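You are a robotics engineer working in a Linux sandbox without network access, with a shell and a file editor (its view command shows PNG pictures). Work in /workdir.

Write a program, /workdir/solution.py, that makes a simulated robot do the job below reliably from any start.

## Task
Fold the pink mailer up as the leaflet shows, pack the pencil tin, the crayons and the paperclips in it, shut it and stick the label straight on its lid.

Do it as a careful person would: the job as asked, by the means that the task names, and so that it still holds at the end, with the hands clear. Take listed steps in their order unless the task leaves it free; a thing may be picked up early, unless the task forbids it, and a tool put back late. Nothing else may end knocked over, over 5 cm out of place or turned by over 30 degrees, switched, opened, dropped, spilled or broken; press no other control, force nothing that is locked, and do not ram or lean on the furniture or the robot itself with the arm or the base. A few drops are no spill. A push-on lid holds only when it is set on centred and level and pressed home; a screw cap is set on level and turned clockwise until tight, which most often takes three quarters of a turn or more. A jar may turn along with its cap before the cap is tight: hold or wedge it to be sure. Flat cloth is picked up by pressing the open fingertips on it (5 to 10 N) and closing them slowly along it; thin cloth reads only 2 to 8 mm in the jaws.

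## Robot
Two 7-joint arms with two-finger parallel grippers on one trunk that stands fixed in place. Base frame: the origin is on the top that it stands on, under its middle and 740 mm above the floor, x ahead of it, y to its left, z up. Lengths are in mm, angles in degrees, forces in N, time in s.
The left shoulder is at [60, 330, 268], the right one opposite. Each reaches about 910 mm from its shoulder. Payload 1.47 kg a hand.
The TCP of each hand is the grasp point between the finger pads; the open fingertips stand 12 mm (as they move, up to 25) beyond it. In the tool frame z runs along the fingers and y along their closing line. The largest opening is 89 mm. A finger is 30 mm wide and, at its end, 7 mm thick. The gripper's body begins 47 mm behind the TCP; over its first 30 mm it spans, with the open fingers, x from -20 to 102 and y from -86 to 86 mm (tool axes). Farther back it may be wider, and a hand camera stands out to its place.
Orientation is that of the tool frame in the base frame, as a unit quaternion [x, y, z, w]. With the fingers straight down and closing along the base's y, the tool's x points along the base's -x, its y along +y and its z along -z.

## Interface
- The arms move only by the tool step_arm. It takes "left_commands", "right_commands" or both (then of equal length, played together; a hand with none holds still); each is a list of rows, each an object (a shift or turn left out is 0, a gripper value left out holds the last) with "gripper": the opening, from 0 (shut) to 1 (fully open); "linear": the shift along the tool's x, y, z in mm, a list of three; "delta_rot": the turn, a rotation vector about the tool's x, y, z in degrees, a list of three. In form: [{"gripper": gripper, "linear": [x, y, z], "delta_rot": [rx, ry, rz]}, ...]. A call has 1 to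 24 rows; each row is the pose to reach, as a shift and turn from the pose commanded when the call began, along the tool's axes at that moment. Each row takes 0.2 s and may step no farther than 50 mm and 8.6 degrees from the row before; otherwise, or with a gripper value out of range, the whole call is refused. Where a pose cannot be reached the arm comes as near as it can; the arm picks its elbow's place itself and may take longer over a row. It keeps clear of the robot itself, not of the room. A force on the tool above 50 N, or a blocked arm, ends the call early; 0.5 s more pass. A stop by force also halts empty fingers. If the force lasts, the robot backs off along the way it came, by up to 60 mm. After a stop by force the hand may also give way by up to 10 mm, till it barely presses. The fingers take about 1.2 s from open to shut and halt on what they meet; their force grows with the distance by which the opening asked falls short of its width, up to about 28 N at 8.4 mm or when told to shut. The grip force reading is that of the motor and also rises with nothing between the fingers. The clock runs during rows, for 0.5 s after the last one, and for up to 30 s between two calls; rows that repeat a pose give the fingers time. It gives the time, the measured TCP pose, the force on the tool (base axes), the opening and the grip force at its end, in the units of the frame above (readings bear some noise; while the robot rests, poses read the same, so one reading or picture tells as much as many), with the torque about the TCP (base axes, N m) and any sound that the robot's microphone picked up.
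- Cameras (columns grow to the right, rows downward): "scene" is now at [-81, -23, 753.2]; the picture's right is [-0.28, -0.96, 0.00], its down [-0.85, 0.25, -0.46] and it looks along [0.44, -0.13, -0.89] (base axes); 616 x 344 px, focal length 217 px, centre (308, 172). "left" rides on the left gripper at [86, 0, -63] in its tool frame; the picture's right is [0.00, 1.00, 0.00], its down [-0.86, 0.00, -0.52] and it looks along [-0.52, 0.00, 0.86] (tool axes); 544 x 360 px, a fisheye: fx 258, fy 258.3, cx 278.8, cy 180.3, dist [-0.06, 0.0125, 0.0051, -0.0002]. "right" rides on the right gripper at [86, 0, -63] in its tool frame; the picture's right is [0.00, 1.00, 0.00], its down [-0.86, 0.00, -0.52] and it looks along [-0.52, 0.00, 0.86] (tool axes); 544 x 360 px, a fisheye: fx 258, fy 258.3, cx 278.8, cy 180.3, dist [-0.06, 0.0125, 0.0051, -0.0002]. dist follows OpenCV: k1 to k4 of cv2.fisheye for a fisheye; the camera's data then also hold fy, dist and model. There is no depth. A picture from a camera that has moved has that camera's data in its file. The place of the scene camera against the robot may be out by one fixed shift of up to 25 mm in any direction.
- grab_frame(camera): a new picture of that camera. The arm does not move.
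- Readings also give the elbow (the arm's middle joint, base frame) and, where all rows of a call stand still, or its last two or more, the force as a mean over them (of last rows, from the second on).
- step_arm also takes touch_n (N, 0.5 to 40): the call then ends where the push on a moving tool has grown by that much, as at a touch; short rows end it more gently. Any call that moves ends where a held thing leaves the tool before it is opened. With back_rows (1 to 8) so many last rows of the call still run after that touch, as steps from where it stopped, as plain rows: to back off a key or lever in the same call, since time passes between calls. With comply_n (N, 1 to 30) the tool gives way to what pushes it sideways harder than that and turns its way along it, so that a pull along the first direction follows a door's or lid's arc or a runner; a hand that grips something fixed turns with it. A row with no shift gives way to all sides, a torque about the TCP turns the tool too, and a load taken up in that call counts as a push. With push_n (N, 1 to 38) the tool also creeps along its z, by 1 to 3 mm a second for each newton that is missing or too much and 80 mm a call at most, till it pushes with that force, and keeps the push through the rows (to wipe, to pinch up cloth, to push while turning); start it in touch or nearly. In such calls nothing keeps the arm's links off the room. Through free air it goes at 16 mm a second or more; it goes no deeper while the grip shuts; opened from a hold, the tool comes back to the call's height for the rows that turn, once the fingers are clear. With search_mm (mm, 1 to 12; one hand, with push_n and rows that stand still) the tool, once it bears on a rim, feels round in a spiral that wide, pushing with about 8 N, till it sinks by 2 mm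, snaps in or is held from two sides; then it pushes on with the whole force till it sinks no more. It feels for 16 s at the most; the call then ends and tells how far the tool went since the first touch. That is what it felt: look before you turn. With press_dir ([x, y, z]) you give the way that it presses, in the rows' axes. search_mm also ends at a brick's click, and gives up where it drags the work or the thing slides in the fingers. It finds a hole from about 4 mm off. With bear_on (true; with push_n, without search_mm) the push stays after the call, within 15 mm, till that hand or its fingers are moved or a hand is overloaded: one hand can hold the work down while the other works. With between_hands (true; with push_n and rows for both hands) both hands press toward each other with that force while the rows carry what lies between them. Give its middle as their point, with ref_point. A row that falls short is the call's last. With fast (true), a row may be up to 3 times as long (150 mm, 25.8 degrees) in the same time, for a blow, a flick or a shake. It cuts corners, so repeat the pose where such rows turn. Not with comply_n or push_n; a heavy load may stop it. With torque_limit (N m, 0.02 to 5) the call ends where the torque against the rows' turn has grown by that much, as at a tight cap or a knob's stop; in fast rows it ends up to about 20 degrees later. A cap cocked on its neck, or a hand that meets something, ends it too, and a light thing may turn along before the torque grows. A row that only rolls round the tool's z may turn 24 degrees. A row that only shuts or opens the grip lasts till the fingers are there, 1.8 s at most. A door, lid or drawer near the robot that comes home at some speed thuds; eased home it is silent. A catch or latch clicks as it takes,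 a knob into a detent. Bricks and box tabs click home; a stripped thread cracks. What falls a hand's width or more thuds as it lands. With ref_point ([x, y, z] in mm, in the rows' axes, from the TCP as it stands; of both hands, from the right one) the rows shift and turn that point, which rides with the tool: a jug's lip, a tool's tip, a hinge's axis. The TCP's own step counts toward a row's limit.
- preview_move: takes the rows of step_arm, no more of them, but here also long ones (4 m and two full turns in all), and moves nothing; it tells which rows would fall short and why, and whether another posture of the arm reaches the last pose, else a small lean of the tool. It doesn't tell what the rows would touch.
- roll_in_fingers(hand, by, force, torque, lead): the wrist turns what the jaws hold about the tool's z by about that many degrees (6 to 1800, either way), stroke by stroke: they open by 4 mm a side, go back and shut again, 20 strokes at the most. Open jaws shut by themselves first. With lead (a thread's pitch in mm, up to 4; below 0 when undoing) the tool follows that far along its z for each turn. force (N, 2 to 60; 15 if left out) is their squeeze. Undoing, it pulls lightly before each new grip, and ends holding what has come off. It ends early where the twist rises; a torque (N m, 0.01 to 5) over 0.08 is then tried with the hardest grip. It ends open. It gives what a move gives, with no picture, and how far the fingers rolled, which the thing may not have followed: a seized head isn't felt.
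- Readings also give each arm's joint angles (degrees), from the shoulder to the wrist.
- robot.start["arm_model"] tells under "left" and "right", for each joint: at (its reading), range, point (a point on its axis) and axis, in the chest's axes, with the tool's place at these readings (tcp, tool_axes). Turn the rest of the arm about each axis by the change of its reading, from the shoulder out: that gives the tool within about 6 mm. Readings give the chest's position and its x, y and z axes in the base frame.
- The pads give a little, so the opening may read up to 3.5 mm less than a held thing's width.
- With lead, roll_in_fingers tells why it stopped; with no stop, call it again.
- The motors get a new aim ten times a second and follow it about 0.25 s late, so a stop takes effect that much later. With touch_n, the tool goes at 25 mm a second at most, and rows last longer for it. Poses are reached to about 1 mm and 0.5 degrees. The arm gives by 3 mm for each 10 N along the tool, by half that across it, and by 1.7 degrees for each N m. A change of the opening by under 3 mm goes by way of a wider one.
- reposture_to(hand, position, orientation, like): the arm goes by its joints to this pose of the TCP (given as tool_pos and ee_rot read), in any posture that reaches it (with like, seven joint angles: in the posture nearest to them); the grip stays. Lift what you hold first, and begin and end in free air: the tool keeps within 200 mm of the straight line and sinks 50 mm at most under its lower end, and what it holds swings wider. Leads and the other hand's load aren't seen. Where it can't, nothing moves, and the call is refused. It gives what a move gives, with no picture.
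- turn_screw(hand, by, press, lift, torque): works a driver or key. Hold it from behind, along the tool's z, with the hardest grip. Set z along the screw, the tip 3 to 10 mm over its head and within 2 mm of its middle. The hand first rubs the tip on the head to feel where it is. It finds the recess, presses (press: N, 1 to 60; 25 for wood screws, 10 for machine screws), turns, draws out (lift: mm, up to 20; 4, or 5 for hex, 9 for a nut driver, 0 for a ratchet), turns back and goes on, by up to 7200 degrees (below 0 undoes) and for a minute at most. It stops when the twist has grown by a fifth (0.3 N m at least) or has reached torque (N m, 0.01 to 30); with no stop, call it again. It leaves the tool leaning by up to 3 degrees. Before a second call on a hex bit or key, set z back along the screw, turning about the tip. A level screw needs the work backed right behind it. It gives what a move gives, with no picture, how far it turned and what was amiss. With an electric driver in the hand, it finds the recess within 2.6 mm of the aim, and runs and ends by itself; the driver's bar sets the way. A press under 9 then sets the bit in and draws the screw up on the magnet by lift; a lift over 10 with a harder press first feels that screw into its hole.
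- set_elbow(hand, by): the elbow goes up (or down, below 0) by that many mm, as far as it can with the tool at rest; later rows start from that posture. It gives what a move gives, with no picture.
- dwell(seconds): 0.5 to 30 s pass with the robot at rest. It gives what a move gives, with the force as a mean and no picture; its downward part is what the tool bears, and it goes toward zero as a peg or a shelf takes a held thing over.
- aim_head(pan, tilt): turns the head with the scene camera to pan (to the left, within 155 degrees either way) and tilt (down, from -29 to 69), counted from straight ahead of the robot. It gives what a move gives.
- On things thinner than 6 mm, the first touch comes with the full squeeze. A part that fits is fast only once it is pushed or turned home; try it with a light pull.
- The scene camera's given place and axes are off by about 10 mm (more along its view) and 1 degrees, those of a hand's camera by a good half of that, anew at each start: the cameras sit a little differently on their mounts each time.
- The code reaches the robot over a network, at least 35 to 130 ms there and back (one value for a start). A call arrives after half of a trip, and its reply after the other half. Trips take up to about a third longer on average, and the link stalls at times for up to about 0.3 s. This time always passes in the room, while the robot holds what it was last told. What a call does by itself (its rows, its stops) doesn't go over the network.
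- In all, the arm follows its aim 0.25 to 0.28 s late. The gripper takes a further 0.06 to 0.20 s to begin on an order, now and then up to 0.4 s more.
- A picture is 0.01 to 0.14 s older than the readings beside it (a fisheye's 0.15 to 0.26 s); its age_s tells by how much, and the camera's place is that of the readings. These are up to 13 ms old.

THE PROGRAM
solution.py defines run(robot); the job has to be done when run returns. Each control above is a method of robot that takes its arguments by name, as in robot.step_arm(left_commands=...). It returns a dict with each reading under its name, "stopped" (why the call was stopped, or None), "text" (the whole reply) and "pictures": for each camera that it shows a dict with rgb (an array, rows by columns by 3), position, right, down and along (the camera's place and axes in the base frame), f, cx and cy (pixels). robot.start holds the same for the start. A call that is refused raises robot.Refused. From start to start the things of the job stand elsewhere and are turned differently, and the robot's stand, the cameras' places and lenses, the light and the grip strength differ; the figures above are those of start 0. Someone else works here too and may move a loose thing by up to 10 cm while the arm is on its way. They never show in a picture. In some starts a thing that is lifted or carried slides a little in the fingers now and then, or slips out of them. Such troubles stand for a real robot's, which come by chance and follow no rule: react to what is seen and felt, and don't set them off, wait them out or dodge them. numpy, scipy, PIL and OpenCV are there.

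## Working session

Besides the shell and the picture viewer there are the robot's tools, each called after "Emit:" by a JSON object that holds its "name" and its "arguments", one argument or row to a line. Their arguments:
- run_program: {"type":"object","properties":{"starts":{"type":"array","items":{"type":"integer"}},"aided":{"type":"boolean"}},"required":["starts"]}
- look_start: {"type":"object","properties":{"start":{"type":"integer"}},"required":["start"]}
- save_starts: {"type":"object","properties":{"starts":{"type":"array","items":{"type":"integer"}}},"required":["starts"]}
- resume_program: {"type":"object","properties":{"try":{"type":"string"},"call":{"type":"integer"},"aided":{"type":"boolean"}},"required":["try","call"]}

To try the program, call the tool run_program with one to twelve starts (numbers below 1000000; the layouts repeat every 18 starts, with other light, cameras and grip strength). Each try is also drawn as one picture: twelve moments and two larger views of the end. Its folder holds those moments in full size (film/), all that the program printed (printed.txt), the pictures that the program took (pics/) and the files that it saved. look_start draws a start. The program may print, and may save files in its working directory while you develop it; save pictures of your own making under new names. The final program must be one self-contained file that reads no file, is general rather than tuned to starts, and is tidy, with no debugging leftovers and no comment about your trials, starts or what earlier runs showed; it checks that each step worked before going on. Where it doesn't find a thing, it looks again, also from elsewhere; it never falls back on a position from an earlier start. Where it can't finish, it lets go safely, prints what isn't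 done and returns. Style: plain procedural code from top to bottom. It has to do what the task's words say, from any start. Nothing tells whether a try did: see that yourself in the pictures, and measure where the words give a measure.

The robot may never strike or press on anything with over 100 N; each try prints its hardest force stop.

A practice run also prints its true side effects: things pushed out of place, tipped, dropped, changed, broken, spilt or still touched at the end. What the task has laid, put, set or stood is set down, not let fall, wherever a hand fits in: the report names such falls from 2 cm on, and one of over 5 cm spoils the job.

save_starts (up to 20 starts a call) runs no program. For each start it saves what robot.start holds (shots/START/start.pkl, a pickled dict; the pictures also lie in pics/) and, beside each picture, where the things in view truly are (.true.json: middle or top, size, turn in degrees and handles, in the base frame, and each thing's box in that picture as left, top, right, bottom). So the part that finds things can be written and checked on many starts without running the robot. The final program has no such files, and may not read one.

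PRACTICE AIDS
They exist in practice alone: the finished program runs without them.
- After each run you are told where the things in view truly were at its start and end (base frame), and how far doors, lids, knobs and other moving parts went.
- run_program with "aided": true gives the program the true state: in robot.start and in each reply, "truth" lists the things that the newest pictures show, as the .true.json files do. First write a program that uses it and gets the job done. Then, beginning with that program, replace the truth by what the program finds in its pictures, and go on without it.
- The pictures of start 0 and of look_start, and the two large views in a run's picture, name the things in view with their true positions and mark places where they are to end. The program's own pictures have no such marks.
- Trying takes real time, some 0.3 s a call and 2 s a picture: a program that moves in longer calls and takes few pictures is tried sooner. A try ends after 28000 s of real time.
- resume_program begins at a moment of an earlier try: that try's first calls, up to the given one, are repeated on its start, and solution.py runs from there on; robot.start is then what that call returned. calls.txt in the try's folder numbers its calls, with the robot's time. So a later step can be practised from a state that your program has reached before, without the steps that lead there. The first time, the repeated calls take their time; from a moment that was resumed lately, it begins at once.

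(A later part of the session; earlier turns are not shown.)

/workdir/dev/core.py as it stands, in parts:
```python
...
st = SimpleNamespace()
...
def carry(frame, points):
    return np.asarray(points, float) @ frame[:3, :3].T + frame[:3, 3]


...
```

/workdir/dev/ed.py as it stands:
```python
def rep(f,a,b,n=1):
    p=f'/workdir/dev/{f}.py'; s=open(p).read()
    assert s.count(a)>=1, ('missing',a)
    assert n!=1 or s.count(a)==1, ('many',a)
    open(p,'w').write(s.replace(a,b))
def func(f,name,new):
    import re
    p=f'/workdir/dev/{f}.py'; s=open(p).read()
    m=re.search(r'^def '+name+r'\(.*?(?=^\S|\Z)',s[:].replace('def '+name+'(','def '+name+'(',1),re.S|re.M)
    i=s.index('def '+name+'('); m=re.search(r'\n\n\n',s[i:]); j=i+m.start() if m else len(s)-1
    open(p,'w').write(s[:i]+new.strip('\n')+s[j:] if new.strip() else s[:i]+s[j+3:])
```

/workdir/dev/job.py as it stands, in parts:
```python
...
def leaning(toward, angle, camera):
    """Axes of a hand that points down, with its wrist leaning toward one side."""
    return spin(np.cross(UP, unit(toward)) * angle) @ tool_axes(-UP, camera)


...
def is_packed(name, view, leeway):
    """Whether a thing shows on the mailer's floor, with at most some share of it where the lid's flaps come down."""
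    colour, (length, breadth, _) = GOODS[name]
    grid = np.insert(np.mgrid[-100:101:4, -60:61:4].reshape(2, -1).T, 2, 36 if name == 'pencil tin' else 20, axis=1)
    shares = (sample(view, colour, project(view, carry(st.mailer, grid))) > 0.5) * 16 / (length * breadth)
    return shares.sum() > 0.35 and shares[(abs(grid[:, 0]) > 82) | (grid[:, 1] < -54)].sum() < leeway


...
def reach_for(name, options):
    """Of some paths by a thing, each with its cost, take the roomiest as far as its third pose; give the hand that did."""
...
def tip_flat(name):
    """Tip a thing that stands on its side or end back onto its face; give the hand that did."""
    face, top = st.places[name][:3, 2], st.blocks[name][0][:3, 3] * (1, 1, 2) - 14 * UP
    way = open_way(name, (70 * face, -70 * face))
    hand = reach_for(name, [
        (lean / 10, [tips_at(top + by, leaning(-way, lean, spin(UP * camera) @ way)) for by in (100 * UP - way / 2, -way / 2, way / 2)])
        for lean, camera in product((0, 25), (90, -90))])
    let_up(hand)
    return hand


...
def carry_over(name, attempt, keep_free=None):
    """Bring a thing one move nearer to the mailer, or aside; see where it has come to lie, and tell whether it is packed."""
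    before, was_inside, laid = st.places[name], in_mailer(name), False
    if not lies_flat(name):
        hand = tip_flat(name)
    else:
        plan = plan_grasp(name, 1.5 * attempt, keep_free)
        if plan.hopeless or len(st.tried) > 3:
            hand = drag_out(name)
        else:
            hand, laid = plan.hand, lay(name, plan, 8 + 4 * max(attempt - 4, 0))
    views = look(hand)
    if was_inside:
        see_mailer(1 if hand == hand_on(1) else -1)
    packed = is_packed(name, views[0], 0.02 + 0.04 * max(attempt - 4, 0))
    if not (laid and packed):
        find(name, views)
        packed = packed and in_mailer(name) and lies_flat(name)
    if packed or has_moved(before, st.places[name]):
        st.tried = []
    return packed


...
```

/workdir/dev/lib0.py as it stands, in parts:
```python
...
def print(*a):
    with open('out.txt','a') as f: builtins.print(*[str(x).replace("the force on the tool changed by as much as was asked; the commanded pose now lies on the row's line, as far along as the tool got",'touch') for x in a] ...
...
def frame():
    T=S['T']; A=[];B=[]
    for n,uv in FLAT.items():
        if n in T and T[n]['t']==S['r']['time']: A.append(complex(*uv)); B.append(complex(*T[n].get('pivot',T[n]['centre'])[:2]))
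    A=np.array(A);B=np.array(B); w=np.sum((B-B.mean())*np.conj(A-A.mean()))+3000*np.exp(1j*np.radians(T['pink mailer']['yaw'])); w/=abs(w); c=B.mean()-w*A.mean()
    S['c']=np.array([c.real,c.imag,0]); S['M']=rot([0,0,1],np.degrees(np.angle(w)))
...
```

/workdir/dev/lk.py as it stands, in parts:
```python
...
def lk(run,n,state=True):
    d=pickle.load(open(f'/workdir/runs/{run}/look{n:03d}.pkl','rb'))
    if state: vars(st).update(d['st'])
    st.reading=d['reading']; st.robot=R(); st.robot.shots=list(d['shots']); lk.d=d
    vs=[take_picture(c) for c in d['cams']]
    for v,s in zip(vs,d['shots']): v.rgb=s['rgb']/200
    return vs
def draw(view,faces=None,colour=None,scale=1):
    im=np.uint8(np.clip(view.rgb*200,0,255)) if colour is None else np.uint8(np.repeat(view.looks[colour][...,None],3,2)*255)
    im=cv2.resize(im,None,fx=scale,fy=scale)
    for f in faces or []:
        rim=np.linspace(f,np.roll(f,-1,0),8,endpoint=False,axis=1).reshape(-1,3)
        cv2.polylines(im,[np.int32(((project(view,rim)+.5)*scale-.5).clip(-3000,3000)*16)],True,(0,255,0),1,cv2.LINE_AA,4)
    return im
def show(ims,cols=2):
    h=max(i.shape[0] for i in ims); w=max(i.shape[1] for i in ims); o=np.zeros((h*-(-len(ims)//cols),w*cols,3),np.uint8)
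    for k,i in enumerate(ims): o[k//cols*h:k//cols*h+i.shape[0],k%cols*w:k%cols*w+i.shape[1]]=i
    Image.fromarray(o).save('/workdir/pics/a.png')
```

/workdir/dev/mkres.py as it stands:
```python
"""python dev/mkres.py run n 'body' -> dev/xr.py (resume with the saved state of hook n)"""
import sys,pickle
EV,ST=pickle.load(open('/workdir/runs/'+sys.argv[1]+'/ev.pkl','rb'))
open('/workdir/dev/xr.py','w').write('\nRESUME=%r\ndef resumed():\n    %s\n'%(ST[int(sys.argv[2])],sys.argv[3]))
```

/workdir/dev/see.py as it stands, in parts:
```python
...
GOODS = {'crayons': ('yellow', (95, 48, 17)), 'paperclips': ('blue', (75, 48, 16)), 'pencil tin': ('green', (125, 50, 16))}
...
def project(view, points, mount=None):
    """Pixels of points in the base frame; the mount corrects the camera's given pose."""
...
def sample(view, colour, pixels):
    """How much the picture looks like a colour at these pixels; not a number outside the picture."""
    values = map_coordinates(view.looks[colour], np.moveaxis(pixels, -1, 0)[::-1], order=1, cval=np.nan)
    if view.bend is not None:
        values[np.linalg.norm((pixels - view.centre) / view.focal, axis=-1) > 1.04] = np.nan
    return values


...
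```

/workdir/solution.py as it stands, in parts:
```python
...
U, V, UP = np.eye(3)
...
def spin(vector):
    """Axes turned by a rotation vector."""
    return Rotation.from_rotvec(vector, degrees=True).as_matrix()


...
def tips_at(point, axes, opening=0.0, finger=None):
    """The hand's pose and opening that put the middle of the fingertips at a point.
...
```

Emit:
{"name": "resume_program", "arguments": {
  "try": "088_start132",
  "call": 331,
  "aided": true
}}

```text
start 132: the program ran to its end; ended at 636 s after 13 calls; force stops 0; side effects: order pencils was dropped, not set down; pencil tin was let fall 29 cm into its place; picture: runs/089_start132/film.png
truly, at the start (base frame, mm): pink mailer middle [263.0, 188.0, 2.0], turned 101.0 degrees; pencil tin middle [33.0, -186.0, 8.0], turned 92.0 degrees; pink mailer inside top [259.0, 188.0, 3.0], turned 101.0 degrees; crayons middle [182.0, -149.0, 9.0], turned 87.0 degrees; paperclips middle [282.0, -192.0, 8.0], turned 26.0 degrees; label middle [106.0, 563.0, 75.0], turned 121.0 degrees; pink mailer left front ear middle [387.0, 77.0, 2.0], turned to -0.0 degrees (shut 90.0, open 0.0); pink mailer right front ear middle [335.0, 339.0, 2.0], turned to -0.0 degrees (shut 90.0, open 0.0); pink mailer left wall top middle [300.0, 5.0, 2.0], turned to 0.0 degrees (shut 90.0, open 0.0); pink mailer left outer wall middle [292.0, 45.0, 2.0], turned to -0.0 degrees (shut 90.0, open 0.0); pink mailer left inner wall middle [307.0, -34.0, 2.0], turned to 0.0 degrees (shut 90.0, open 0.0); pink mailer right wall top middle [226.0, 372.0, 2.0], turned to 0.0 degrees (shut 90.0, open 0.0); pink mailer right inner wall middle [218.0, 411.0, 2.0], turned to 0.0 degrees (shut 90.0,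 open 0.0); pink mailer right outer wall middle [234.0, 331.0, 2.0], turned to -0.0 degrees (shut 90.0, open 0.0); pink mailer front wall middle [362.0, 208.0, 2.0], turned to 0.0 degrees (shut 90.0, open 0.0); pink mailer left back ear middle [191.0, 37.0, 2.0], turned to 0.0 degrees (shut 90.0, open 0.0)
truly, at the end (base frame, mm): pink mailer middle [356.0, 119.0, 2.0], turned 94.0 degrees; pencil tin middle [371.0, 96.0, 27.0], turned -110.0 degrees; pink mailer inside top [352.0, 119.0, 3.0], turned 94.0 degrees; crayons middle [348.0, 152.0, 12.0], turned 5.0 degrees; paperclips middle [355.0, 88.0, 11.0], turned 4.0 degrees; pink mailer lid middle [291.0, 114.0, 139.0], turned to 0.5 degrees (shut 90.0, open 0.0); pink mailer tuck flap middle [291.0, 114.0, 235.0], turned to 0.6 degrees (shut 90.0, open 0.0); pink mailer right wall top middle [348.0, 224.0, 76.0], turned to 91.6 degrees (shut 90.0, open 0.0); pink mailer front wall middle [420.0, 124.0, 39.0], turned to 89.9 degrees (shut 90.0, open 0.0); pink mailer left wall top middle [364.0, 14.0, 77.0], turned to 81.6 degrees (shut 90.0, open 0.0); pink mailer right lid wing middle [282.0, 239.0, 139.0], turned to 0.1 degrees (shut 90.0, open 0.0); pink mailer back wall middle [292.0, 114.0, 39.0], turned to 89.4 degrees (shut 90.0, open 0.0); pink mailer right inner wall middle [348.0, 220.0, 39.0], turned to 87.9 degrees (shut 90.0, open 0.0); pink mailer left lid wing middle [301.0, -11.0, 139.0], turned to 0.2 degrees (shut 90.0, open 0.0); pink mailer right outer wall middle [348.0, 227.0, 39.0], turned to 89.6 degrees (shut 90.0, open 0.0); pink mailer right front ear middle [383.0, 226.0, 38.0], turned to 89.6 degrees (shut 90.0, open 0.0)
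truly, parts that move: pink mailer left front ear turns from 90 (shut) to 0 (open) degrees: -0 at the start, -6.5 to 149.7 on the way, 89.6 at the end; pink mailer right front ear turns from 90 (shut) to 0 (open) degrees: -0 at the start, -6.5 to 150.9 on the way, 89.6 at the end; pink mailer left wall top turns from 90 (shut) to 0 (open) degrees: 0 at the start, 0 to 99.5 on the way, 81.6 at the end; pink mailer left outer wall turns from 90 (shut) to 0 (open) degrees: -0 at the start, -0.1 to 90.3 on the way, 89.7 at the end; pink mailer left inner wall turns from 90 (shut) to 0 (open) degrees: 0 at the start, 0 to 98.8 on the way, 97.7 at the end; pink mailer right wall top turns from 90 (shut) to 0 (open) degrees: 0 at the start, 0 to 99.5 on the way, 91.6 at the end; pink mailer right inner wall turns from 90 (shut) to 0 (open) degrees: 0 at the start, 0 to 109.5 on the way, 87.9 at the end; pink mailer right outer wall turns from 90 (shut) to 0 (open) degrees: -0 at the start, -0.1 to 90.3 on the way, 89.6 at the end
```

```bash
cd /workdir && cut -c1-200 runs/089_start132/out.txt; python dev/lg.py 089_start132 1 14; python - <<'E'
import sys,glob; sys.path.insert(0,'dev')
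from lk import *
ims=[]
for f in sorted(glob.glob('runs/089_start132/look*.pkl')):
    vs=lk('089_start132',int(f[-7:-4])); ims+=[draw(vs[0])]
show(ims,3)
E
```

```text
#1 620s plan_grasp penci left lean12 60 s-21 d(0,1,0.1) F90 B89 -fe90 -o90 -t82 -i98 +t92 
hopeless False
#9 632s spot penci ok q0.75 e(-1,-10,0) d(0,1,0.1) -be90 +fe90 +o90 +i88 
#13 636s spot penci ok q0.77 e(-1,-11,0) d(0,1,0.1)  
{'name': 'pencil tin', 'centre': [371.0, 96.0, 27.0], 'size': [125.0, 50.0, 16.0], 'yaw': -110.0, 'tilt': 1, 'foot_top_z': [18.0, 37.0], 't': 635.6}
end 636 real 14 cpu 3
1 dwel 620   -t82 F90 +t92 B89 -i98 -fe90 -o90  
2 repo 624 R tip[-487.3,-4.2,315.9] w0 F[0.4,-0.4,0.0]    
3 step 626 L tip[-8.4,-10.4,154.7] w60 F[0.0,0.1,0.2]    
4 repo 628 L tip[-119.3,-198.3,310.3] w60 F[0.8,0.3,0.2]  -be90 +fe90  
5 repo 630 L tip[3.2,-10.6,138.2] w60 F[0.6,0.1,0.5]  +i88 +o90  
6 step 631 L tip[2.8,-10.9,138.6] w60 F[0.0,0.2,0.0]    
7 dwel 632     
10 step 634 L tip[2.8,-10.9,138.6] w60 F[0.2,-0.3,0.4]    
11 step 634 L tip[2.8,-10.9,138.6] w60 F[-0.1,-0.5,0.1]    
12 dwel 636     
```

View /workdir/pics/a.png

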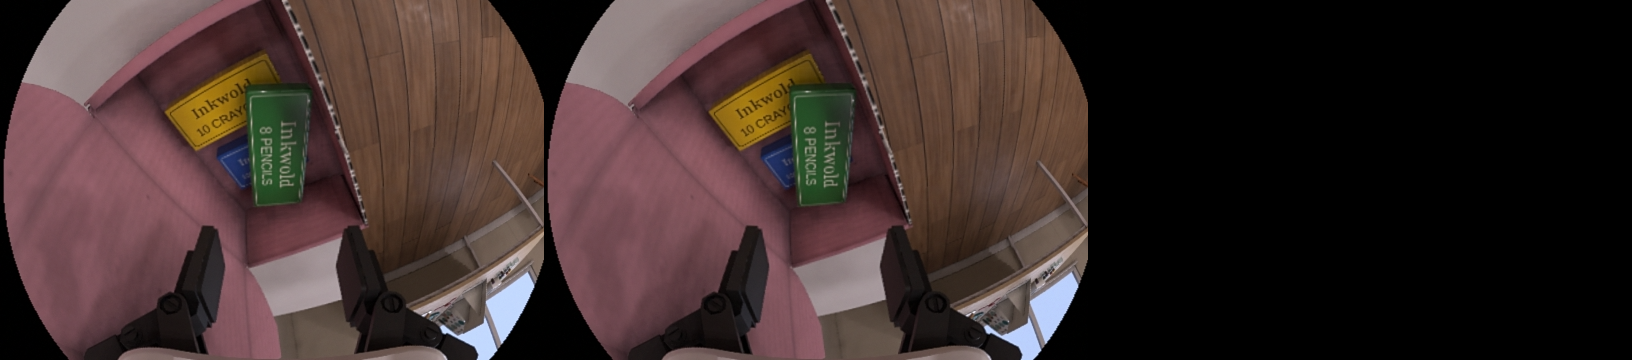

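```bash
cd /workdir && python dev/mkres.py 088_start132 331 "name='pencil tin'; st.tried=[np.zeros(4)]; plan=plan_grasp(name,0,(st.mailer[None,None,:3,3],np.array([0.]))); P('hopeless',plan.hopeless); lay(name,plan,8); find(name,look(plan.hand)); P(TR[name]); st.tried=[]; see_mailer(1); pack(name)" && ./b core see job dbg xr
```

```text
08:06:35
```

Emit:
{"name": "resume_program", "arguments": {
  "try": "088_start132",
  "call": 331,
  "aided": true
}}

```text
start 132: the program ran to its end; ended at 699 s after 50 calls; force stops 0; side effects: order pencils was dropped, not set down; pencil tin was let fall 29 cm into its place; picture: runs/090_start132/film.png
truly, at the start (base frame, mm): pink mailer middle [263.0, 188.0, 2.0], turned 101.0 degrees; pencil tin middle [33.0, -186.0, 8.0], turned 92.0 degrees; pink mailer inside top [259.0, 188.0, 3.0], turned 101.0 degrees; crayons middle [182.0, -149.0, 9.0], turned 87.0 degrees; paperclips middle [282.0, -192.0, 8.0], turned 26.0 degrees; label middle [106.0, 563.0, 75.0], turned 121.0 degrees; pink mailer left front ear middle [387.0, 77.0, 2.0], turned to -0.0 degrees (shut 90.0, open 0.0); pink mailer right front ear middle [335.0, 339.0, 2.0], turned to -0.0 degrees (shut 90.0, open 0.0); pink mailer left wall top middle [300.0, 5.0, 2.0], turned to 0.0 degrees (shut 90.0, open 0.0); pink mailer left outer wall middle [292.0, 45.0, 2.0], turned to -0.0 degrees (shut 90.0, open 0.0); pink mailer left inner wall middle [307.0, -34.0, 2.0], turned to 0.0 degrees (shut 90.0, open 0.0); pink mailer right wall top middle [226.0, 372.0, 2.0], turned to 0.0 degrees (shut 90.0, open 0.0); pink mailer right inner wall middle [218.0, 411.0, 2.0], turned to 0.0 degrees (shut 90.0, open 0.0); pink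 mailer right outer wall middle [234.0, 331.0, 2.0], turned to -0.0 degrees (shut 90.0, open 0.0); pink mailer front wall middle [362.0, 208.0, 2.0], turned to 0.0 degrees (shut 90.0, open 0.0); pink mailer left back ear middle [191.0, 37.0, 2.0], turned to 0.0 degrees (shut 90.0, open 0.0)
truly, at the end (base frame, mm): pink mailer middle [359.0, 119.0, 2.0], turned 95.0 degrees; pencil tin middle [372.0, 114.0, 28.0], turned 95.0 degrees; pink mailer inside top [355.0, 118.0, 3.0], turned 95.0 degrees; crayons middle [352.0, 152.0, 12.0], turned 6.0 degrees; paperclips middle [359.0, 87.0, 11.0], turned 5.0 degrees; label middle [106.0, 563.0, 75.0], turned 121.0 degrees; pink mailer tuck flap middle [294.0, 113.0, 235.0], turned to 0.6 degrees (shut 90.0, open 0.0); pink mailer lid middle [294.0, 113.0, 139.0], turned to 0.1 degrees (shut 90.0, open 0.0); pink mailer left lid wing middle [305.0, -12.0, 139.0], turned to 0.2 degrees (shut 90.0, open 0.0); pink mailer left wall top middle [368.0, 14.0, 77.0], turned to 81.7 degrees (shut 90.0, open 0.0); pink mailer right lid wing middle [284.0, 238.0, 139.0], turned to 0.1 degrees (shut 90.0, open 0.0); pink mailer right wall top middle [351.0, 223.0, 76.0], turned to 91.5 degrees (shut 90.0, open 0.0); pink mailer front wall middle [423.0, 124.0, 39.0], turned to 89.7 degrees (shut 90.0, open 0.0); pink mailer back wall middle [295.0, 113.0, 39.0], turned to 89.4 degrees (shut 90.0, open 0.0); pink mailer left inner wall middle [368.0, 18.0, 41.0], turned to 97.7 degrees (shut 90.0, open 0.0); pink mailer left outer wall middle [369.0, 10.0, 39.0], turned to 89.7 degrees (shut 90.0, open 0.0)
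truly, parts that move: pink mailer left front ear turns from 90 (shut) to 0 (open) degrees: -0 at the start, -0 to 89.6 on the way, 89.6 at the end; pink mailer right front ear turns from 90 (shut) to 0 (open) degrees: -0 at the start, -0 to 89.6 on the way, 89.6 at the end; pink mailer left wall top turns from 90 (shut) to 0 (open) degrees: 0 at the start, 0 to 81.7 on the way, 81.7 at the end; pink mailer left outer wall turns from 90 (shut) to 0 (open) degrees: -0 at the start, -0 to 89.7 on the way, 89.7 at the end; pink mailer left inner wall turns from 90 (shut) to 0 (open) degrees: 0 at the start, 0 to 97.7 on the way, 97.7 at the end; pink mailer right wall top turns from 90 (shut) to 0 (open) degrees: 0 at the start, 0 to 91.6 on the way, 91.5 at the end; pink mailer right inner wall turns from 90 (shut) to 0 (open) degrees: 0 at the start, 0 to 87.9 on the way, 87.9 at the end; pink mailer right outer wall turns from 90 (shut) to 0 (open) degrees: -0 at the start, -0 to 89.6 on the way, 89.6 at the end
```

```bash
cd /workdir && cut -c1-200 runs/090_start132/out.txt
```

```text
#1 620s plan_grasp penci left lean12 60 s-23 ASIDE314,427 d(0,1,0.1) F90 B89 -o90 -t82 +t92 +i88 
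hopeless False
#9 632s spot penci ok q0.69 e(-1,-10,0) d(0,1,0.1) +fe90 +o90 
  #14 REFUSED reposture_to it found no way there; nothing moved [511. 330. 264.] [ 17. -27. -22. 153. -72.  11. -39.]
#23 660s spot penci ok q0.97 e(1,0,-0) d(0,1,0.1) -fe90 -i98 
{'name': 'pencil tin', 'centre': [316.0, 420.0, 8.0], 'size': [125.0, 50.0, 16.0], 'yaw': -110.0, 'tilt': 0, 'foot_top_z': [0.0, 16.0], 't': 660.4}
#29 666s see_mailer 1 q0.90 <> d(-0,2,-0.3) +be90 
#29 666s plan_grasp penci left lean12 66 s34 d(-0,2,-0.3)  
#35 674s spot penci ok q0.94 e(1,1,-0) d(-0,2,-0.3)  
#43 688s slide_in_fingers penci 4 d(-1,2,-0.3)  
#50 699s pack penci at[ -7. -13.  28.] yaw0 tilt1 d(-1,-1,0.2)  
end 699 real 69 cpu 7
```

```bash
cd /workdir && ./b core see job dbg && python - <<'E'
import sys,glob,re; sys.path.insert(0,'dev')
from lk import *
for d in sorted(glob.glob('runs/088_*')):
    out=[]
    for m in re.finditer(r'#(\d+) \d+s pack (\w+)',open(d+'/out.txt').read()):
        n=int(m[1]); name=[g for g in GOODS if g.startswith(m[2])][0]
        try: view=lk(d[5:],n)[0]
        except Exception as e: continue
        colour,(length,breadth,_)=GOODS[name]
        grid = np.insert(np.mgrid[-100:101:4, -60:61:4].reshape(2, -1).T, 2, 36 if name == 'pencil tin' else 20, axis=1)
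        shares = (sample(view, colour, project(view, carry(st.mailer, grid))) > 0.5) * 16 / (length * breadth)
        out.append('%s %.2f %.3f'%(name[:5],shares.sum(),shares[(abs(grid[:, 0]) > 82) | (grid[:, 1] < -54)].sum()))
    print(d,out)
E
sed -n 1120,1200p dev/job.py; awk 'length>135{print FILENAME": "FNR": "$0}' dev/core.py dev/see.py dev/job.py
```

```text
08:08:36
runs/088_start132 ['crayo 1.01 0.000', 'paper 0.86 0.000', 'penci 0.70 0.018']
runs/088_start133 ['crayo 0.99 0.000', 'paper 0.80 0.000', 'penci 0.59 0.000']
runs/088_start134 ['crayo 1.01 0.000', 'paper 0.96 0.000', 'penci 0.54 0.000']
runs/088_start135 ['crayo 0.95 0.000', 'paper 0.90 0.000', 'penci 0.65 0.000']
runs/088_start136 ['crayo 1.01 0.000', 'paper 0.93 0.000', 'penci 0.69 0.000']
runs/088_start137 ['crayo 1.02 0.000', 'paper 0.90 0.000', 'penci 0.67 0.000']
runs/088_start138 ['crayo 1.00 0.000', 'paper 0.86 0.000', 'penci 0.71 0.000']
runs/088_start139 ['crayo 1.01 0.000', 'paper 0.76 0.000', 'penci 0.70 0.000']
runs/088_start140 ['crayo 0.97 0.000', 'paper 0.95 0.000', 'penci 0.94 0.000']
runs/088_start141 ['crayo 0.99 0.000', 'paper 0.89 0.000', 'penci 0.89 0.000']
runs/088_start142 ['crayo 1.00 0.000', 'paper 0.92 0.000', 'penci 0.94 0.000']
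runs/088_start148 ['crayo 0.96 0.000', 'paper 0.86 0.000', 'penci 0.92 0.000']
def hold_ridge(side):
    """Press on the top of a side wall with a hand that lies nearly level, out of the lid's way."""
    hand = hand_on(side)
    down, = on_mailer(tips_at((side * 102, -30, 85), leaning(side * U, 72, -V)))
    travel(hand, [offset(down, (side * 70, 0, 30)), down])
    move(hand, [above(down, 12), above(down, 3)])
    bear_down(hand, 12)


def lower_lid(side):
    """One finger brings the lid down while the other keeps the tuck flap curled in, till it is behind the front wall.

    Once the flap is curled, the fingers only ever widen, so that they do not pinch its crease.
    """
    hand = hand_on(side)
    first = over_lid(side, 0, 108, -38, 62)
    way = [offset(first, (0, 35, up)) for up in (80, 10)] + [first]
    curl = [tucking(side, *row, 46)
            for row in ((3, 85, -27), (6, 98, -18), (10, 108, -10), (20, 112, -2), (30, 113, 4), (40, 113, 10))]
    travel(hand, way + curl[::2] + [tucking(side, 62, 118, 20, 58), over_lid(side, 90, 70, 0, 84)])
    move(hand, way)
    move(hand, curl, step=4, rest=2)
    for tuck in (118, 126, 132):
        for row in ((50, tuck, 15, 50), (56, tuck, 18, 54), (62, tuck, 20, 58), (67, tuck, 15, 62)):
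            move(hand, [tucking(side, *row)], step=15, rest=2)
            on_rim = force(hand) @ st.mailer[:3, :3] @ (0, 0.8, 1) > 9
            if on_rim:
                break
        else:
            move(hand, [tucking(side, 74, tuck - 4, 6, 68)], rest=2)
            return
        move(hand, [tucking(side, lid, tuck, lean, 66) for lid, lean in ((52, 10), (42, 3))], step=8, rest=3)
    raise Failed('the tuck flap did not go in behind the front wall')


def press_lid_home(side):
    """The other hand makes way; one finger presses the lid down, and the second pushes the front wall upright."""
    hand = hand_on(side)
    move(hand, [over_lid(side, 78, 68, 4, 80)], step=15)
    shift(OTHER[hand], 12 * UP, step=6)
    shift(OTHER[hand], st.mailer[:3, :3] @ (-side * 80, 0, 30))
    move(hand, [over_lid(side, *row) for row in ((88, 70, 0, 84), (90, 68, 14, 84))], step=6)
    move(hand, [over_lid(side, 90.5, 66, 14, opening) for opening in (80, 74, 70, 66)], rest=5)
    move(hand, [over_lid(side, 90, 66, 14, opening) for opening in (70, 74, 80)], rest=2)
    let_up(hand, 60)


def shut_mailer():
    side = 1 if st.mailer[1, 3] > 0 else -1
    near, far = hand_on(side), hand_on(-side)
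    park(near)
    see_mailer(-side)
    take_front_wall(side, 20)
    park(far)
    draw_in(side, inner_place(side, 50, 130))
    see_mailer(-side)
    crease_tuck_flap(-side)
    fold_wing(-side)
    leave_front_wall(side)
    park(near)
    take_front_wall(-side, 20)
    fold_wing(side)
    hold_ridge(side)
    leave_front_wall(-side)
    lower_lid(-side)
    press_lid_home(-side)
    st.folds.update({'front': 90, 'back': 90, 'lid': 90, 'tuck': 90, ('wing', 1): 95, ('wing', -1): 95})
    st.locked.update(set(st.folds) - {'lid'})
    down = pushing(np.array([0, -40, 76]), UP, tool_axes(-UP, -side * U))
    move(far, [above(down, 70)])
    move(far, [above(down, 5)], step=10)
    bear_down(far, 8)
    height = tip_height(far)
    let_up(far)
    park(near)
    if see_mailer(-side, 'lid') < 78 or height > 79:
        raise Failed('the lid did not go home')


# ---------------------------------------------------------------- labelling

dev/job.py: 1023:         (lean / 10, [tips_at(top + by, leaning(-way, lean, spin(UP * camera) @ way)) for by in (100 * UP - way / 2, -way / 2, way / 2)])
dev/job.py: 1208:     """Where the label goes, in the mailer's frame. It is laid from its -v side: the mailer's front, unless the leaflet stands there."""
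```

```bash
cd /workdir && python - <<'E'
import sys; sys.path.insert(0,'dev')
from ed import *
rep('job',"is_packed(name, views[0], 0.02 + 0.04 * max(attempt - 4, 0))","is_packed(name, views[0], 0.006 + 0.04 * max(attempt - 4, 0))")
rep('job','''    hand = reach_for(name, [
        (lean / 10, [tips_at(top + by, leaning(-way, lean, spin(UP * camera) @ way)) for by in (100 * UP - way / 2, -way / 2, way / 2)])
        for lean, camera in product((0, 25), (90, -90))])
''','''    stops = top + (100 * UP - way / 2, -way / 2, way / 2)
    hand = reach_for(name, [(lean / 10, [tips_at(stop, leaning(-way, lean, spin(UP * camera) @ way)) for stop in stops])
                            for lean, camera in product((0, 25), (90, -90))])
''')
rep('job','''"""Where the label goes, in the mailer's frame. It is laid from its -v side: the mailer's front, unless the leaflet stands there."""''','''"""Where the label goes, in the mailer's frame. It is laid from the mailer's front, unless the leaflet stands there."""''')
E
sed -n 1200,1360p dev/job.py; cat b dev/lint.py; ./b core see job; cp solution.py dev/sol_091.py; tail -5 solution.py; python -c "import solution"
```

```text
def on_label(frame, corner, pitch, camera, opening=0, back=0):
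    """The hand at a front corner of a label that lies level at a pose. The corner bends up along the fingers."""
    axes = leaning(-V, 90 - pitch, camera * U)
    return frame @ tips_at((corner * 35, -17, 0.7) - (14 + back) * axes[:, 2], axes, opening)[0], opening


def label_place():
    """Where the label goes, in the mailer's frame. It is laid from the mailer's front, unless the leaflet stands there."""
    return flat_pose(12, 0, 180 * leaflet_ahead())


def laying(corner, camera, droop, opening=0, back=0):
    """The hand with the label's far edge on the lid, while the label still slopes down by an angle."""
    frame = st.mailer @ label_place() @ pose((0, 68.5 - 67 * cos(min(droop, 35)), 76 + 67 * sin(droop)))
    return on_label(frame, corner, 35, camera, opening, back)


def plan_peeling():
    """The hand, corner, pitch and side of the camera with the most room, at the feeder and over the lid."""
    top = st.places['label'] @ pose(75 * UP)
    hand = min(HANDS, key=lambda hand: np.linalg.norm(top[:3, 3] - st.model[hand]['point'][0]))
    at_lid = {camera: rate_postures(hand, [laying(0, camera, 90), laying(0, camera, 0)])[1][0] for camera in (1, -1)}

    def score(option):
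        path = [on_label(top @ pose(by), *option, 34) for by in (-45 * V, 0 * V, 100 * UP)]
        clear = hand_room(path, robot_blocks() + mailer_blocks())
        return min(rate_postures(hand, path)[1][0], clear + 10, at_lid[option[2]], 30) - abs(option[1] - 24) / 3

    return hand, *max(((corner, pitch, camera) for corner in (1, -1) for pitch in (24, 16, 32) for camera in (1, -1)), key=score)


def peel_label():
    """Pinch a corner of the label and roll it up sideways till the label comes off the feeder."""
    for _ in range(5):
        planned = st.places['label']
        hand, corner, pitch, camera = plan_peeling()
        outward = unit((planned[:3, 3] - st.model[hand]['point'][0]) + 100 * (U - planned[:3, 1]))
        travel(hand, [tips_at(planned[:3, 3] + 110 * outward + 200 * UP, leaning(outward, 25, outward))])
        find('label', look(hand))
        if has_moved(planned, st.places['label']):
            continue
        top = st.places['label'] @ pose(75 * UP)
        way = [on_label(top @ pose(by), corner, pitch, camera, 34) for by in ((0, -60, 40), -45 * V, 0 * V)]
        travel(hand, way)
        move(hand, way[1:], step=15, rest=2)
        grip(hand, 0)
        for roll in (5, 10, 20, 30, 45):
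            rolled = on_label(top @ turn_about((corner * 16.7, 0, 0), -V * roll * corner), corner, pitch, camera)
            move(hand, [rolled], rest=4)
            move(hand, [above(rolled, 3)], rest=4)
            if np.linalg.norm(force(hand)) < 1.5:
                move(hand, [above(rolled, 15)], step=4)
                move(hand, [above(rolled, 50), above(on_label(top, corner, 35, camera), 120)])
                return hand, corner, camera
        grip(hand, 10)
        move(hand, [on_label(top, corner, pitch, camera, 10, 50)], step=4)
    raise Failed('the label did not come off its feeder')


def see_label(side, height, droop):
    """Look for the label at a height over its place; give its u, v and yaw from there, or None."""
    def model(numbers):
        frame = st.mailer @ label_place() @ flat_pose(*numbers[:3], height) @ turn_about(-17 * V, -U * numbers[3])
        return {'white': [carry(frame, slab(-50, 50, -50, 50))]}

    hand, beyond = hand_on(side), label_place()[:3, 1]
    for camera in (side * U + beyond, side * U):
        travel(hand, on_mailer(tips_at(carry(label_place(), (0, 30, 260)) + side * 40 * U, leaning(side * U, 10, camera))))
        numbers, share = fit_outline(look(hand, 'scene'), model, (0, 7, 0, droop), (15, 15, 10, 1 + droop / 5), (24, 14, 8, 4, 3))
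        if share > 0.35:
            return numbers[:3]
    return None


def lay_label():
    """Bring the label over the lid, see how it hangs and lay it down; the other hand holds it there while the first lets go.

    Gives the end of the mailer at which that other hand works.
    """
    place = label_place()
    for _ in range(3):
        for hand in HANDS:
            park(hand)
        hand, corner, camera = peel_label()
        side = -1 if hand == hand_on(1) else 1
        path = [laying(corner, camera, droop) for droop in (90, 60, 43, 33, 23, 16, 9, 3, 0)] + [laying(corner, camera, 0, 10, 45)]
        travel(hand, [above(path[0], 50), path[-2]], load=90)
        move(hand, path[:1], step=5)
        hanging = see_label(side, 143, 50)
        if hanging is not None:
            due = np.array([-1, 11, 3.5 * corner])
            slid = flat_pose(*(hanging - np.clip(hanging - due, -3, 3))) @ np.linalg.inv(flat_pose(*due))
            path = moved_to(st.mailer @ place @ np.linalg.inv(place @ slid), path)
            move(hand, path[:-1], step=5, rest=3)
            hold_down(OTHER[hand], carry(place, (0, 10, 76)), leaning(side * U + 0.3 * place[:3, 1], 40, side * U), 10)
            grip(hand, 10)
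            move(hand, path[-1:], step=2)
            shift(hand, 50 * UP)
            park(hand)
            return side
    raise Failed('the label did not stay in the fingers')


def stick_label():
    side = lay_label()
    hand = hand_on(side)
    for u, v in ((0, 1), (1, 1), (1, 0), (-1, 0), (-1, 1), (-1, -1), (0, -1), (1, -1)):
        down = pushing(carry(label_place(), (33 * u, 1.5 + 33 * v, 76)), UP, tool_axes(-UP, side * U))
        let_up(hand, 28)
        move(hand, [above(down, 24), above(down, 12), above(down, 6)], step=15)
        bear_down(hand, 7)
    let_up(hand)
    see_mailer(side)
    stuck = see_label(side, 77, 0)
    if stuck is None or any(abs(stuck) > (35, 15, 8)):
        raise Failed('the label does not lie straight on the lid')


# ---------------------------------------------------------------- the job

def start_up(robot):
    st.robot, st.reading, st.model = robot, robot.start, robot.start['arm_model']
    st.chest = np.array(robot.start['chest position'])
    st.aim = {hand: tool_pose(hand) for hand in HANDS}
    st.opening = {hand: width(hand) for hand in HANDS}
    st.casts, st.mounts = {}, {camera: np.zeros(6) for camera in ('scene', *HANDS)}
    st.mailer, st.folds, st.locked = pose(), {}, set()
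    st.places, st.blocks, st.tried = {}, {}, []
    st.bearing, st.clicks = {}, 0


def let_go():
    """Set down what a hand still carries, and take both hands off the work."""
    for hand in HANDS:
        if holds_goods(hand):
            shift(hand, -tip_height(hand) * UP, touch_n=5)
        grip(hand, min(width(hand) + 14, OPEN))
        let_up(hand)


def run(robot):
    start_up(robot)
    steps = [(look_over_table, 'finding the things'), (fold_mailer, 'folding the mailer'), (pack_goods, 'packing it'),
             (shut_mailer, 'shutting it'), (stick_label, 'sticking the label on')]
    for index, (step, _) in enumerate(steps):
        try:
            step()
        except (Failed, robot.Refused) as trouble:
            print(f'Stopped: {trouble}. Not done: {", ".join(words for _, words in steps[index:])}.')
            let_go()
            return
    for hand in HANDS:
        park(hand)
    print('The mailer is folded, packed, shut and labelled.')
#!/bin/bash
cd /workdir; f=""; for x in "$@"; do f="$f dev/$x.py"; done; cat $f > solution.py; python dev/lint.py; date +%H:%M:%S
import symtable,builtins
src=open('/workdir/solution.py').read(); top=symtable.symtable(src,'s','exec')
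G={s.get_name() for s in top.get_symbols() if s.is_assigned() or s.is_imported()}|set(dir(builtins))|{'resumed'}
def walk(t):
    for s in t.get_symbols():
        if s.is_global() and s.is_referenced() and s.get_name() not in G: print('UNDEFINED',s.get_name(),'in',t.get_name())
    for c in t.get_children(): walk(c)
walk(top)
08:08:45
            let_go()
            return
    for hand in HANDS:
        park(hand)
    print('The mailer is folded, packed, shut and labelled.')
```

Emit:
{"name": "run_program", "arguments": {
  "starts": [149,150,151,152,153,154,155,156,157,158,159,160]
}}

```text
start 149: the program ran to its end; ended at 924 s after 514 calls; force stops 0; side effects: none; picture: runs/091_start149/film.png
truly, at the start (base frame, mm): pink mailer middle [254.0, -134.0, 2.0], turned 70.0 degrees; pencil tin middle [139.0, -574.0, 8.0], turned 62.0 degrees; pink mailer inside top [251.0, -133.0, 3.0], turned 70.0 degrees; crayons middle [322.0, -484.0, 9.0], turned 84.0 degrees; paperclips middle [324.0, -381.0, 8.0], turned 1.0 degrees; label middle [282.0, 275.0, 75.0], turned 103.0 degrees; pink mailer right front ear middle [394.0, -42.0, 2.0], turned to -0.0 degrees (shut 90.0, open 0.0); pink mailer right wall top middle [318.0, 42.0, 2.0], turned to 0.0 degrees (shut 90.0, open 0.0); pink mailer right outer wall middle [304.0, 3.0, 2.0], turned to -0.0 degrees (shut 90.0, open 0.0); pink mailer right inner wall middle [332.0, 80.0, 2.0], turned to 0.0 degrees (shut 90.0, open 0.0); pink mailer front wall middle [349.0, -168.0, 2.0], turned to 0.0 degrees (shut 90.0, open 0.0); pink mailer right back ear middle [206.0, 26.0, 2.0], turned to 0.0 degrees (shut 90.0, open 0.0); pink mailer back wall middle [159.0, -99.0, 2.0], turned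 to -0.0 degrees (shut 90.0, open 0.0); pink mailer left front ear middle [303.0, -294.0, 2.0], turned to -0.0 degrees (shut 90.0, open 0.0); label feeder middle [250.0, 268.0, 38.0], turned 103.0 degrees
truly, at the end (base frame, mm): label middle [363.0, -37.0, 76.0], turned 85.0 degrees; pink mailer left wall top middle [352.0, -153.0, 77.0], turned to 81.6 degrees (shut 90.0, open 0.0); label feeder middle [250.0, 268.0, 38.0], turned 103.0 degrees; pink mailer left outer wall middle [352.0, -156.0, 39.0], turned to 89.7 degrees (shut 90.0, open 0.0); pink mailer left inner wall middle [353.0, -149.0, 41.0], turned to 97.8 degrees (shut 90.0, open 0.0); pink mailer left lid wing middle [352.0, -141.0, 46.0], turned to 97.4 degrees (shut 90.0, open 0.0); pink mailer right wall top middle [370.0, 57.0, 77.0], turned to 81.7 degrees (shut 90.0, open 0.0); pink mailer lid middle [361.0, -48.0, 74.0], turned to 91.1 degrees (shut 90.0, open 0.0); pink mailer right outer wall middle [371.0, 60.0, 39.0], turned to 89.7 degrees (shut 90.0, open 0.0); pink mailer right inner wall middle [370.0, 53.0, 41.0], turned to 97.7 degrees (shut 90.0, open 0.0); pink mailer front wall middle [426.0, -53.0, 39.0], turned to 89.2 degrees (shut 90.0, open 0.0); pink mailer tuck flap middle [423.0, -53.0, 38.0], turned to 88.6 degrees (shut 90.0, open 0.0)
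truly, parts that move: pink mailer right front ear turns from 90 (shut) to 0 (open) degrees: -0 at the start, -6 to 148.8 on the way, 89.6 at the end; pink mailer right wall top turns from 90 (shut) to 0 (open) degrees: 0 at the start, 0 to 99.1 on the way, 81.7 at the end; pink mailer right outer wall turns from 90 (shut) to 0 (open) degrees: -0 at the start, -0.1 to 90.4 on the way, 89.7 at the end; pink mailer right inner wall turns from 90 (shut) to 0 (open) degrees: 0 at the start, 0 to 109.4 on the way, 97.7 at the end; pink mailer front wall turns from 90 (shut) to 0 (open) degrees: 0 at the start, 0 to 138.8 on the way, 89.2 at the end; pink mailer right back ear turns from 90 (shut) to 0 (open) degrees: 0 at the start, -73.8 to 158.3 on the way, 89.6 at the end; pink mailer back wall turns from 90 (shut) to 0 (open) degrees: -0 at the start, -0 to 160.9 on the way, 91 at the end; pink mailer left front ear turns from 90 (shut) to 0 (open) degrees: -0 at the start, -6 to 147.9 on the way, 89.6 at the end
The mailer is folded, packed, shut and labelled.

start 150: the program ran to its end; ended at 995 s after 537 calls; force stops 0; side effects: none; picture: runs/091_start150/film.png
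truly, at the start (base frame, mm): pink mailer middle [263.0, 188.0, 2.0], turned 101.0 degrees; pencil tin middle [33.0, -186.0, 8.0], turned 92.0 degrees; pink mailer inside top [259.0, 188.0, 3.0], turned 101.0 degrees; crayons middle [182.0, -149.0, 9.0], turned 87.0 degrees; paperclips middle [282.0, -192.0, 8.0], turned 26.0 degrees; label middle [106.0, 563.0, 75.0], turned 121.0 degrees; pink mailer right front ear middle [335.0, 339.0, 2.0], turned to -0.0 degrees (shut 90.0, open 0.0); pink mailer left front ear middle [387.0, 77.0, 2.0], turned to -0.0 degrees (shut 90.0, open 0.0); pink mailer right inner wall middle [218.0, 411.0, 2.0], turned to 0.0 degrees (shut 90.0, open 0.0); pink mailer right wall top middle [226.0, 372.0, 2.0], turned to 0.0 degrees (shut 90.0, open 0.0); pink mailer right outer wall middle [234.0, 331.0, 2.0], turned to -0.0 degrees (shut 90.0, open 0.0); pink mailer left wall top middle [300.0, 5.0, 2.0], turned to 0.0 degrees (shut 90.0, open 0.0); pink mailer left inner wall middle [307.0, -34.0, 2.0], turned to 0.0 degrees (shut 90.0, open 0.0); pink mailer left outer wall middle [292.0, 45.0, 2.0], turned to -0.0 degrees (shut 90.0, open 0.0); pink mailer front wall middle [362.0, 208.0, 2.0], turned to 0.0 degrees (shut 90.0, open 0.0); label feeder middle [77.0, 546.0, 38.0], turned 121.0 degrees
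truly, at the end (base frame, mm): label middle [356.0, 62.0, 76.0], turned 93.0 degrees; pink mailer right wall top middle [350.0, 153.0, 77.0], turned to 87.0 degrees (shut 90.0, open 0.0); pink mailer right outer wall middle [349.0, 156.0, 39.0], turned to 89.6 degrees (shut 90.0, open 0.0); pink mailer right inner wall middle [350.0, 149.0, 40.0], turned to 92.4 degrees (shut 90.0, open 0.0); pink mailer right lid wing middle [349.0, 140.0, 46.0], turned to 99.5 degrees (shut 90.0, open 0.0); pink mailer left wall top middle [363.0, -57.0, 77.0], turned to 87.5 degrees (shut 90.0, open 0.0); pink mailer lid middle [356.0, 48.0, 74.0], turned to 91.1 degrees (shut 90.0, open 0.0); pink mailer left outer wall middle [363.0, -60.0, 39.0], turned to 89.6 degrees (shut 90.0, open 0.0); pink mailer left inner wall middle [362.0, -53.0, 40.0], turned to 91.9 degrees (shut 90.0, open 0.0); pink mailer front wall middle [420.0, 52.0, 39.0], turned to 89.2 degrees (shut 90.0, open 0.0); pink mailer tuck flap middle [417.0, 52.0, 38.0], turned to 88.6 degrees (shut 90.0, open 0.0)
truly, parts that move: pink mailer right front ear turns from 90 (shut) to 0 (open) degrees: -0 at the start, -6.4 to 147 on the way, 89.6 at the end; pink mailer left front ear turns from 90 (shut) to 0 (open) degrees: -0 at the start, -6.4 to 147.5 on the way, 89.6 at the end; pink mailer right inner wall turns from 90 (shut) to 0 (open) degrees: 0 at the start, 0 to 109.6 on the way, 92.4 at the end; pink mailer right wall top turns from 90 (shut) to 0 (open) degrees: 0 at the start, 0 to 99.5 on the way, 87 at the end; pink mailer right outer wall turns from 90 (shut) to 0 (open) degrees: -0 at the start, -0.1 to 93.2 on the way, 89.6 at the end; pink mailer left wall top turns from 90 (shut) to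 0 (open) degrees: 0 at the start, 0 to 88.7 on the way, 87.5 at the end; pink mailer left inner wall turns from 90 (shut) to 0 (open) degrees: 0 at the start, 0 to 109.8 on the way, 91.9 at the end; pink mailer left outer wall turns from 90 (shut) to 0 (open) degrees: -0 at the start, -0.1 to 90.4 on the way, 89.6 at the end
The mailer is folded, packed, shut and labelled.

start 151: the program ran to its end; ended at 1004 s after 553 calls; force stops 0; side effects: none; picture: runs/091_start151/film.png
truly, at the start (base frame, mm): pink mailer middle [249.0, 146.0, 2.0], turned 114.0 degrees; pencil tin middle [62.0, -194.0, 8.0], turned -100.0 degrees; pink mailer inside top [245.0, 144.0, 3.0], turned 114.0 degrees; crayons middle [336.0, -204.0, 9.0], turned -23.0 degrees; paperclips middle [225.0, -166.0, 8.0], turned 109.0 degrees; label middle [155.0, 480.0, 75.0], turned 77.0 degrees; pink mailer right front ear middle [285.0, 309.0, 2.0], turned to -0.0 degrees (shut 90.0, open 0.0); pink mailer front wall middle [341.0, 187.0, 2.0], turned to 0.0 degrees (shut 90.0, open 0.0); pink mailer left inner wall middle [341.0, -61.0, 2.0], turned to 0.0 degrees (shut 90.0, open 0.0); pink mailer left wall top middle [325.0, -25.0, 2.0], turned to 0.0 degrees (shut 90.0, open 0.0); pink mailer left outer wall middle [308.0, 13.0, 2.0], turned to -0.0 degrees (shut 90.0, open 0.0); pink mailer left front ear middle [395.0, 65.0, 2.0], turned to -0.0 degrees (shut 90.0, open 0.0); pink mailer right outer wall middle [189.0, 279.0, 2.0], turned to -0.0 degrees (shut 90.0, open 0.0); pink mailer right wall top middle [172.0, 317.0, 2.0], turned to 0.0 degrees (shut 90.0, open 0.0); pink mailer left back ear middle [212.0, -17.0, 2.0], turned to 0.0 degrees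 (shut 90.0, open 0.0); pink mailer right inner wall middle [156.0, 353.0, 2.0], turned to 0.0 degrees (shut 90.0, open 0.0)
truly, at the end (base frame, mm): label middle [356.0, 60.0, 76.0], turned 94.0 degrees; pink mailer right wall top middle [350.0, 154.0, 77.0], turned to 85.5 degrees (shut 90.0, open 0.0); pink mailer right outer wall middle [350.0, 157.0, 39.0], turned to 89.7 degrees (shut 90.0, open 0.0); pink mailer right inner wall middle [351.0, 150.0, 40.0], turned to 93.9 degrees (shut 90.0, open 0.0); pink mailer right lid wing middle [350.0, 141.0, 46.0], turned to 100.0 degrees (shut 90.0, open 0.0); pink mailer left wall top middle [365.0, -56.0, 77.0], turned to 82.8 degrees (shut 90.0, open 0.0); pink mailer lid middle [358.0, 49.0, 74.0], turned to 91.1 degrees (shut 90.0, open 0.0); label feeder middle [123.0, 487.0, 38.0], turned 77.0 degrees; pink mailer left outer wall middle [366.0, -60.0, 39.0], turned to 89.7 degrees (shut 90.0, open 0.0); pink mailer front wall middle [422.0, 53.0, 39.0], turned to 89.2 degrees (shut 90.0, open 0.0); pink mailer left inner wall middle [365.0, -52.0, 40.0], turned to 96.6 degrees (shut 90.0, open 0.0); pink mailer tuck flap middle [419.0, 53.0, 38.0], turned to 88.6 degrees (shut 90.0, open 0.0)
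truly, parts that move: pink mailer right front ear turns from 90 (shut) to 0 (open) degrees: -0 at the start, -5.7 to 146.2 on the way, 89.6 at the end; pink mailer front wall turns from 90 (shut) to 0 (open) degrees: 0 at the start, 0 to 138.6 on the way, 89.2 at the end; pink mailer left inner wall turns from 90 (shut) to 0 (open) degrees: 0 at the start, 0 to 133.5 on the way, 96.6 at the end; pink mailer left wall top turns from 90 (shut) to 0 (open) degrees: 0 at the start, 0 to 85.6 on the way, 82.8 at the end; pink mailer left outer wall turns from 90 (shut) to 0 (open) degrees: -0 at the start, -0.1 to 90.4 on the way, 89.7 at the end; pink mailer left front ear turns from 90 (shut) to 0 (open) degrees: -0 at the start, -5.7 to 145.9 on the way, 89.6 at the end; pink mailer right outer wall turns from 90 (shut) to 0 (open) degrees: -0 at the start, -0.1 to 90.4 on the way, 89.7 at the end; pink mailer right wall top turns from 90 (shut) to 0 (open) degrees: 0 at the start, 0 to 88.5 on the way, 85.5 at the end
The mailer is folded, packed, shut and labelled.

start 152: the program ran to its end; ended at 928 s after 510 calls; force stops 0; side effects: none; picture: runs/091_start152/film.png
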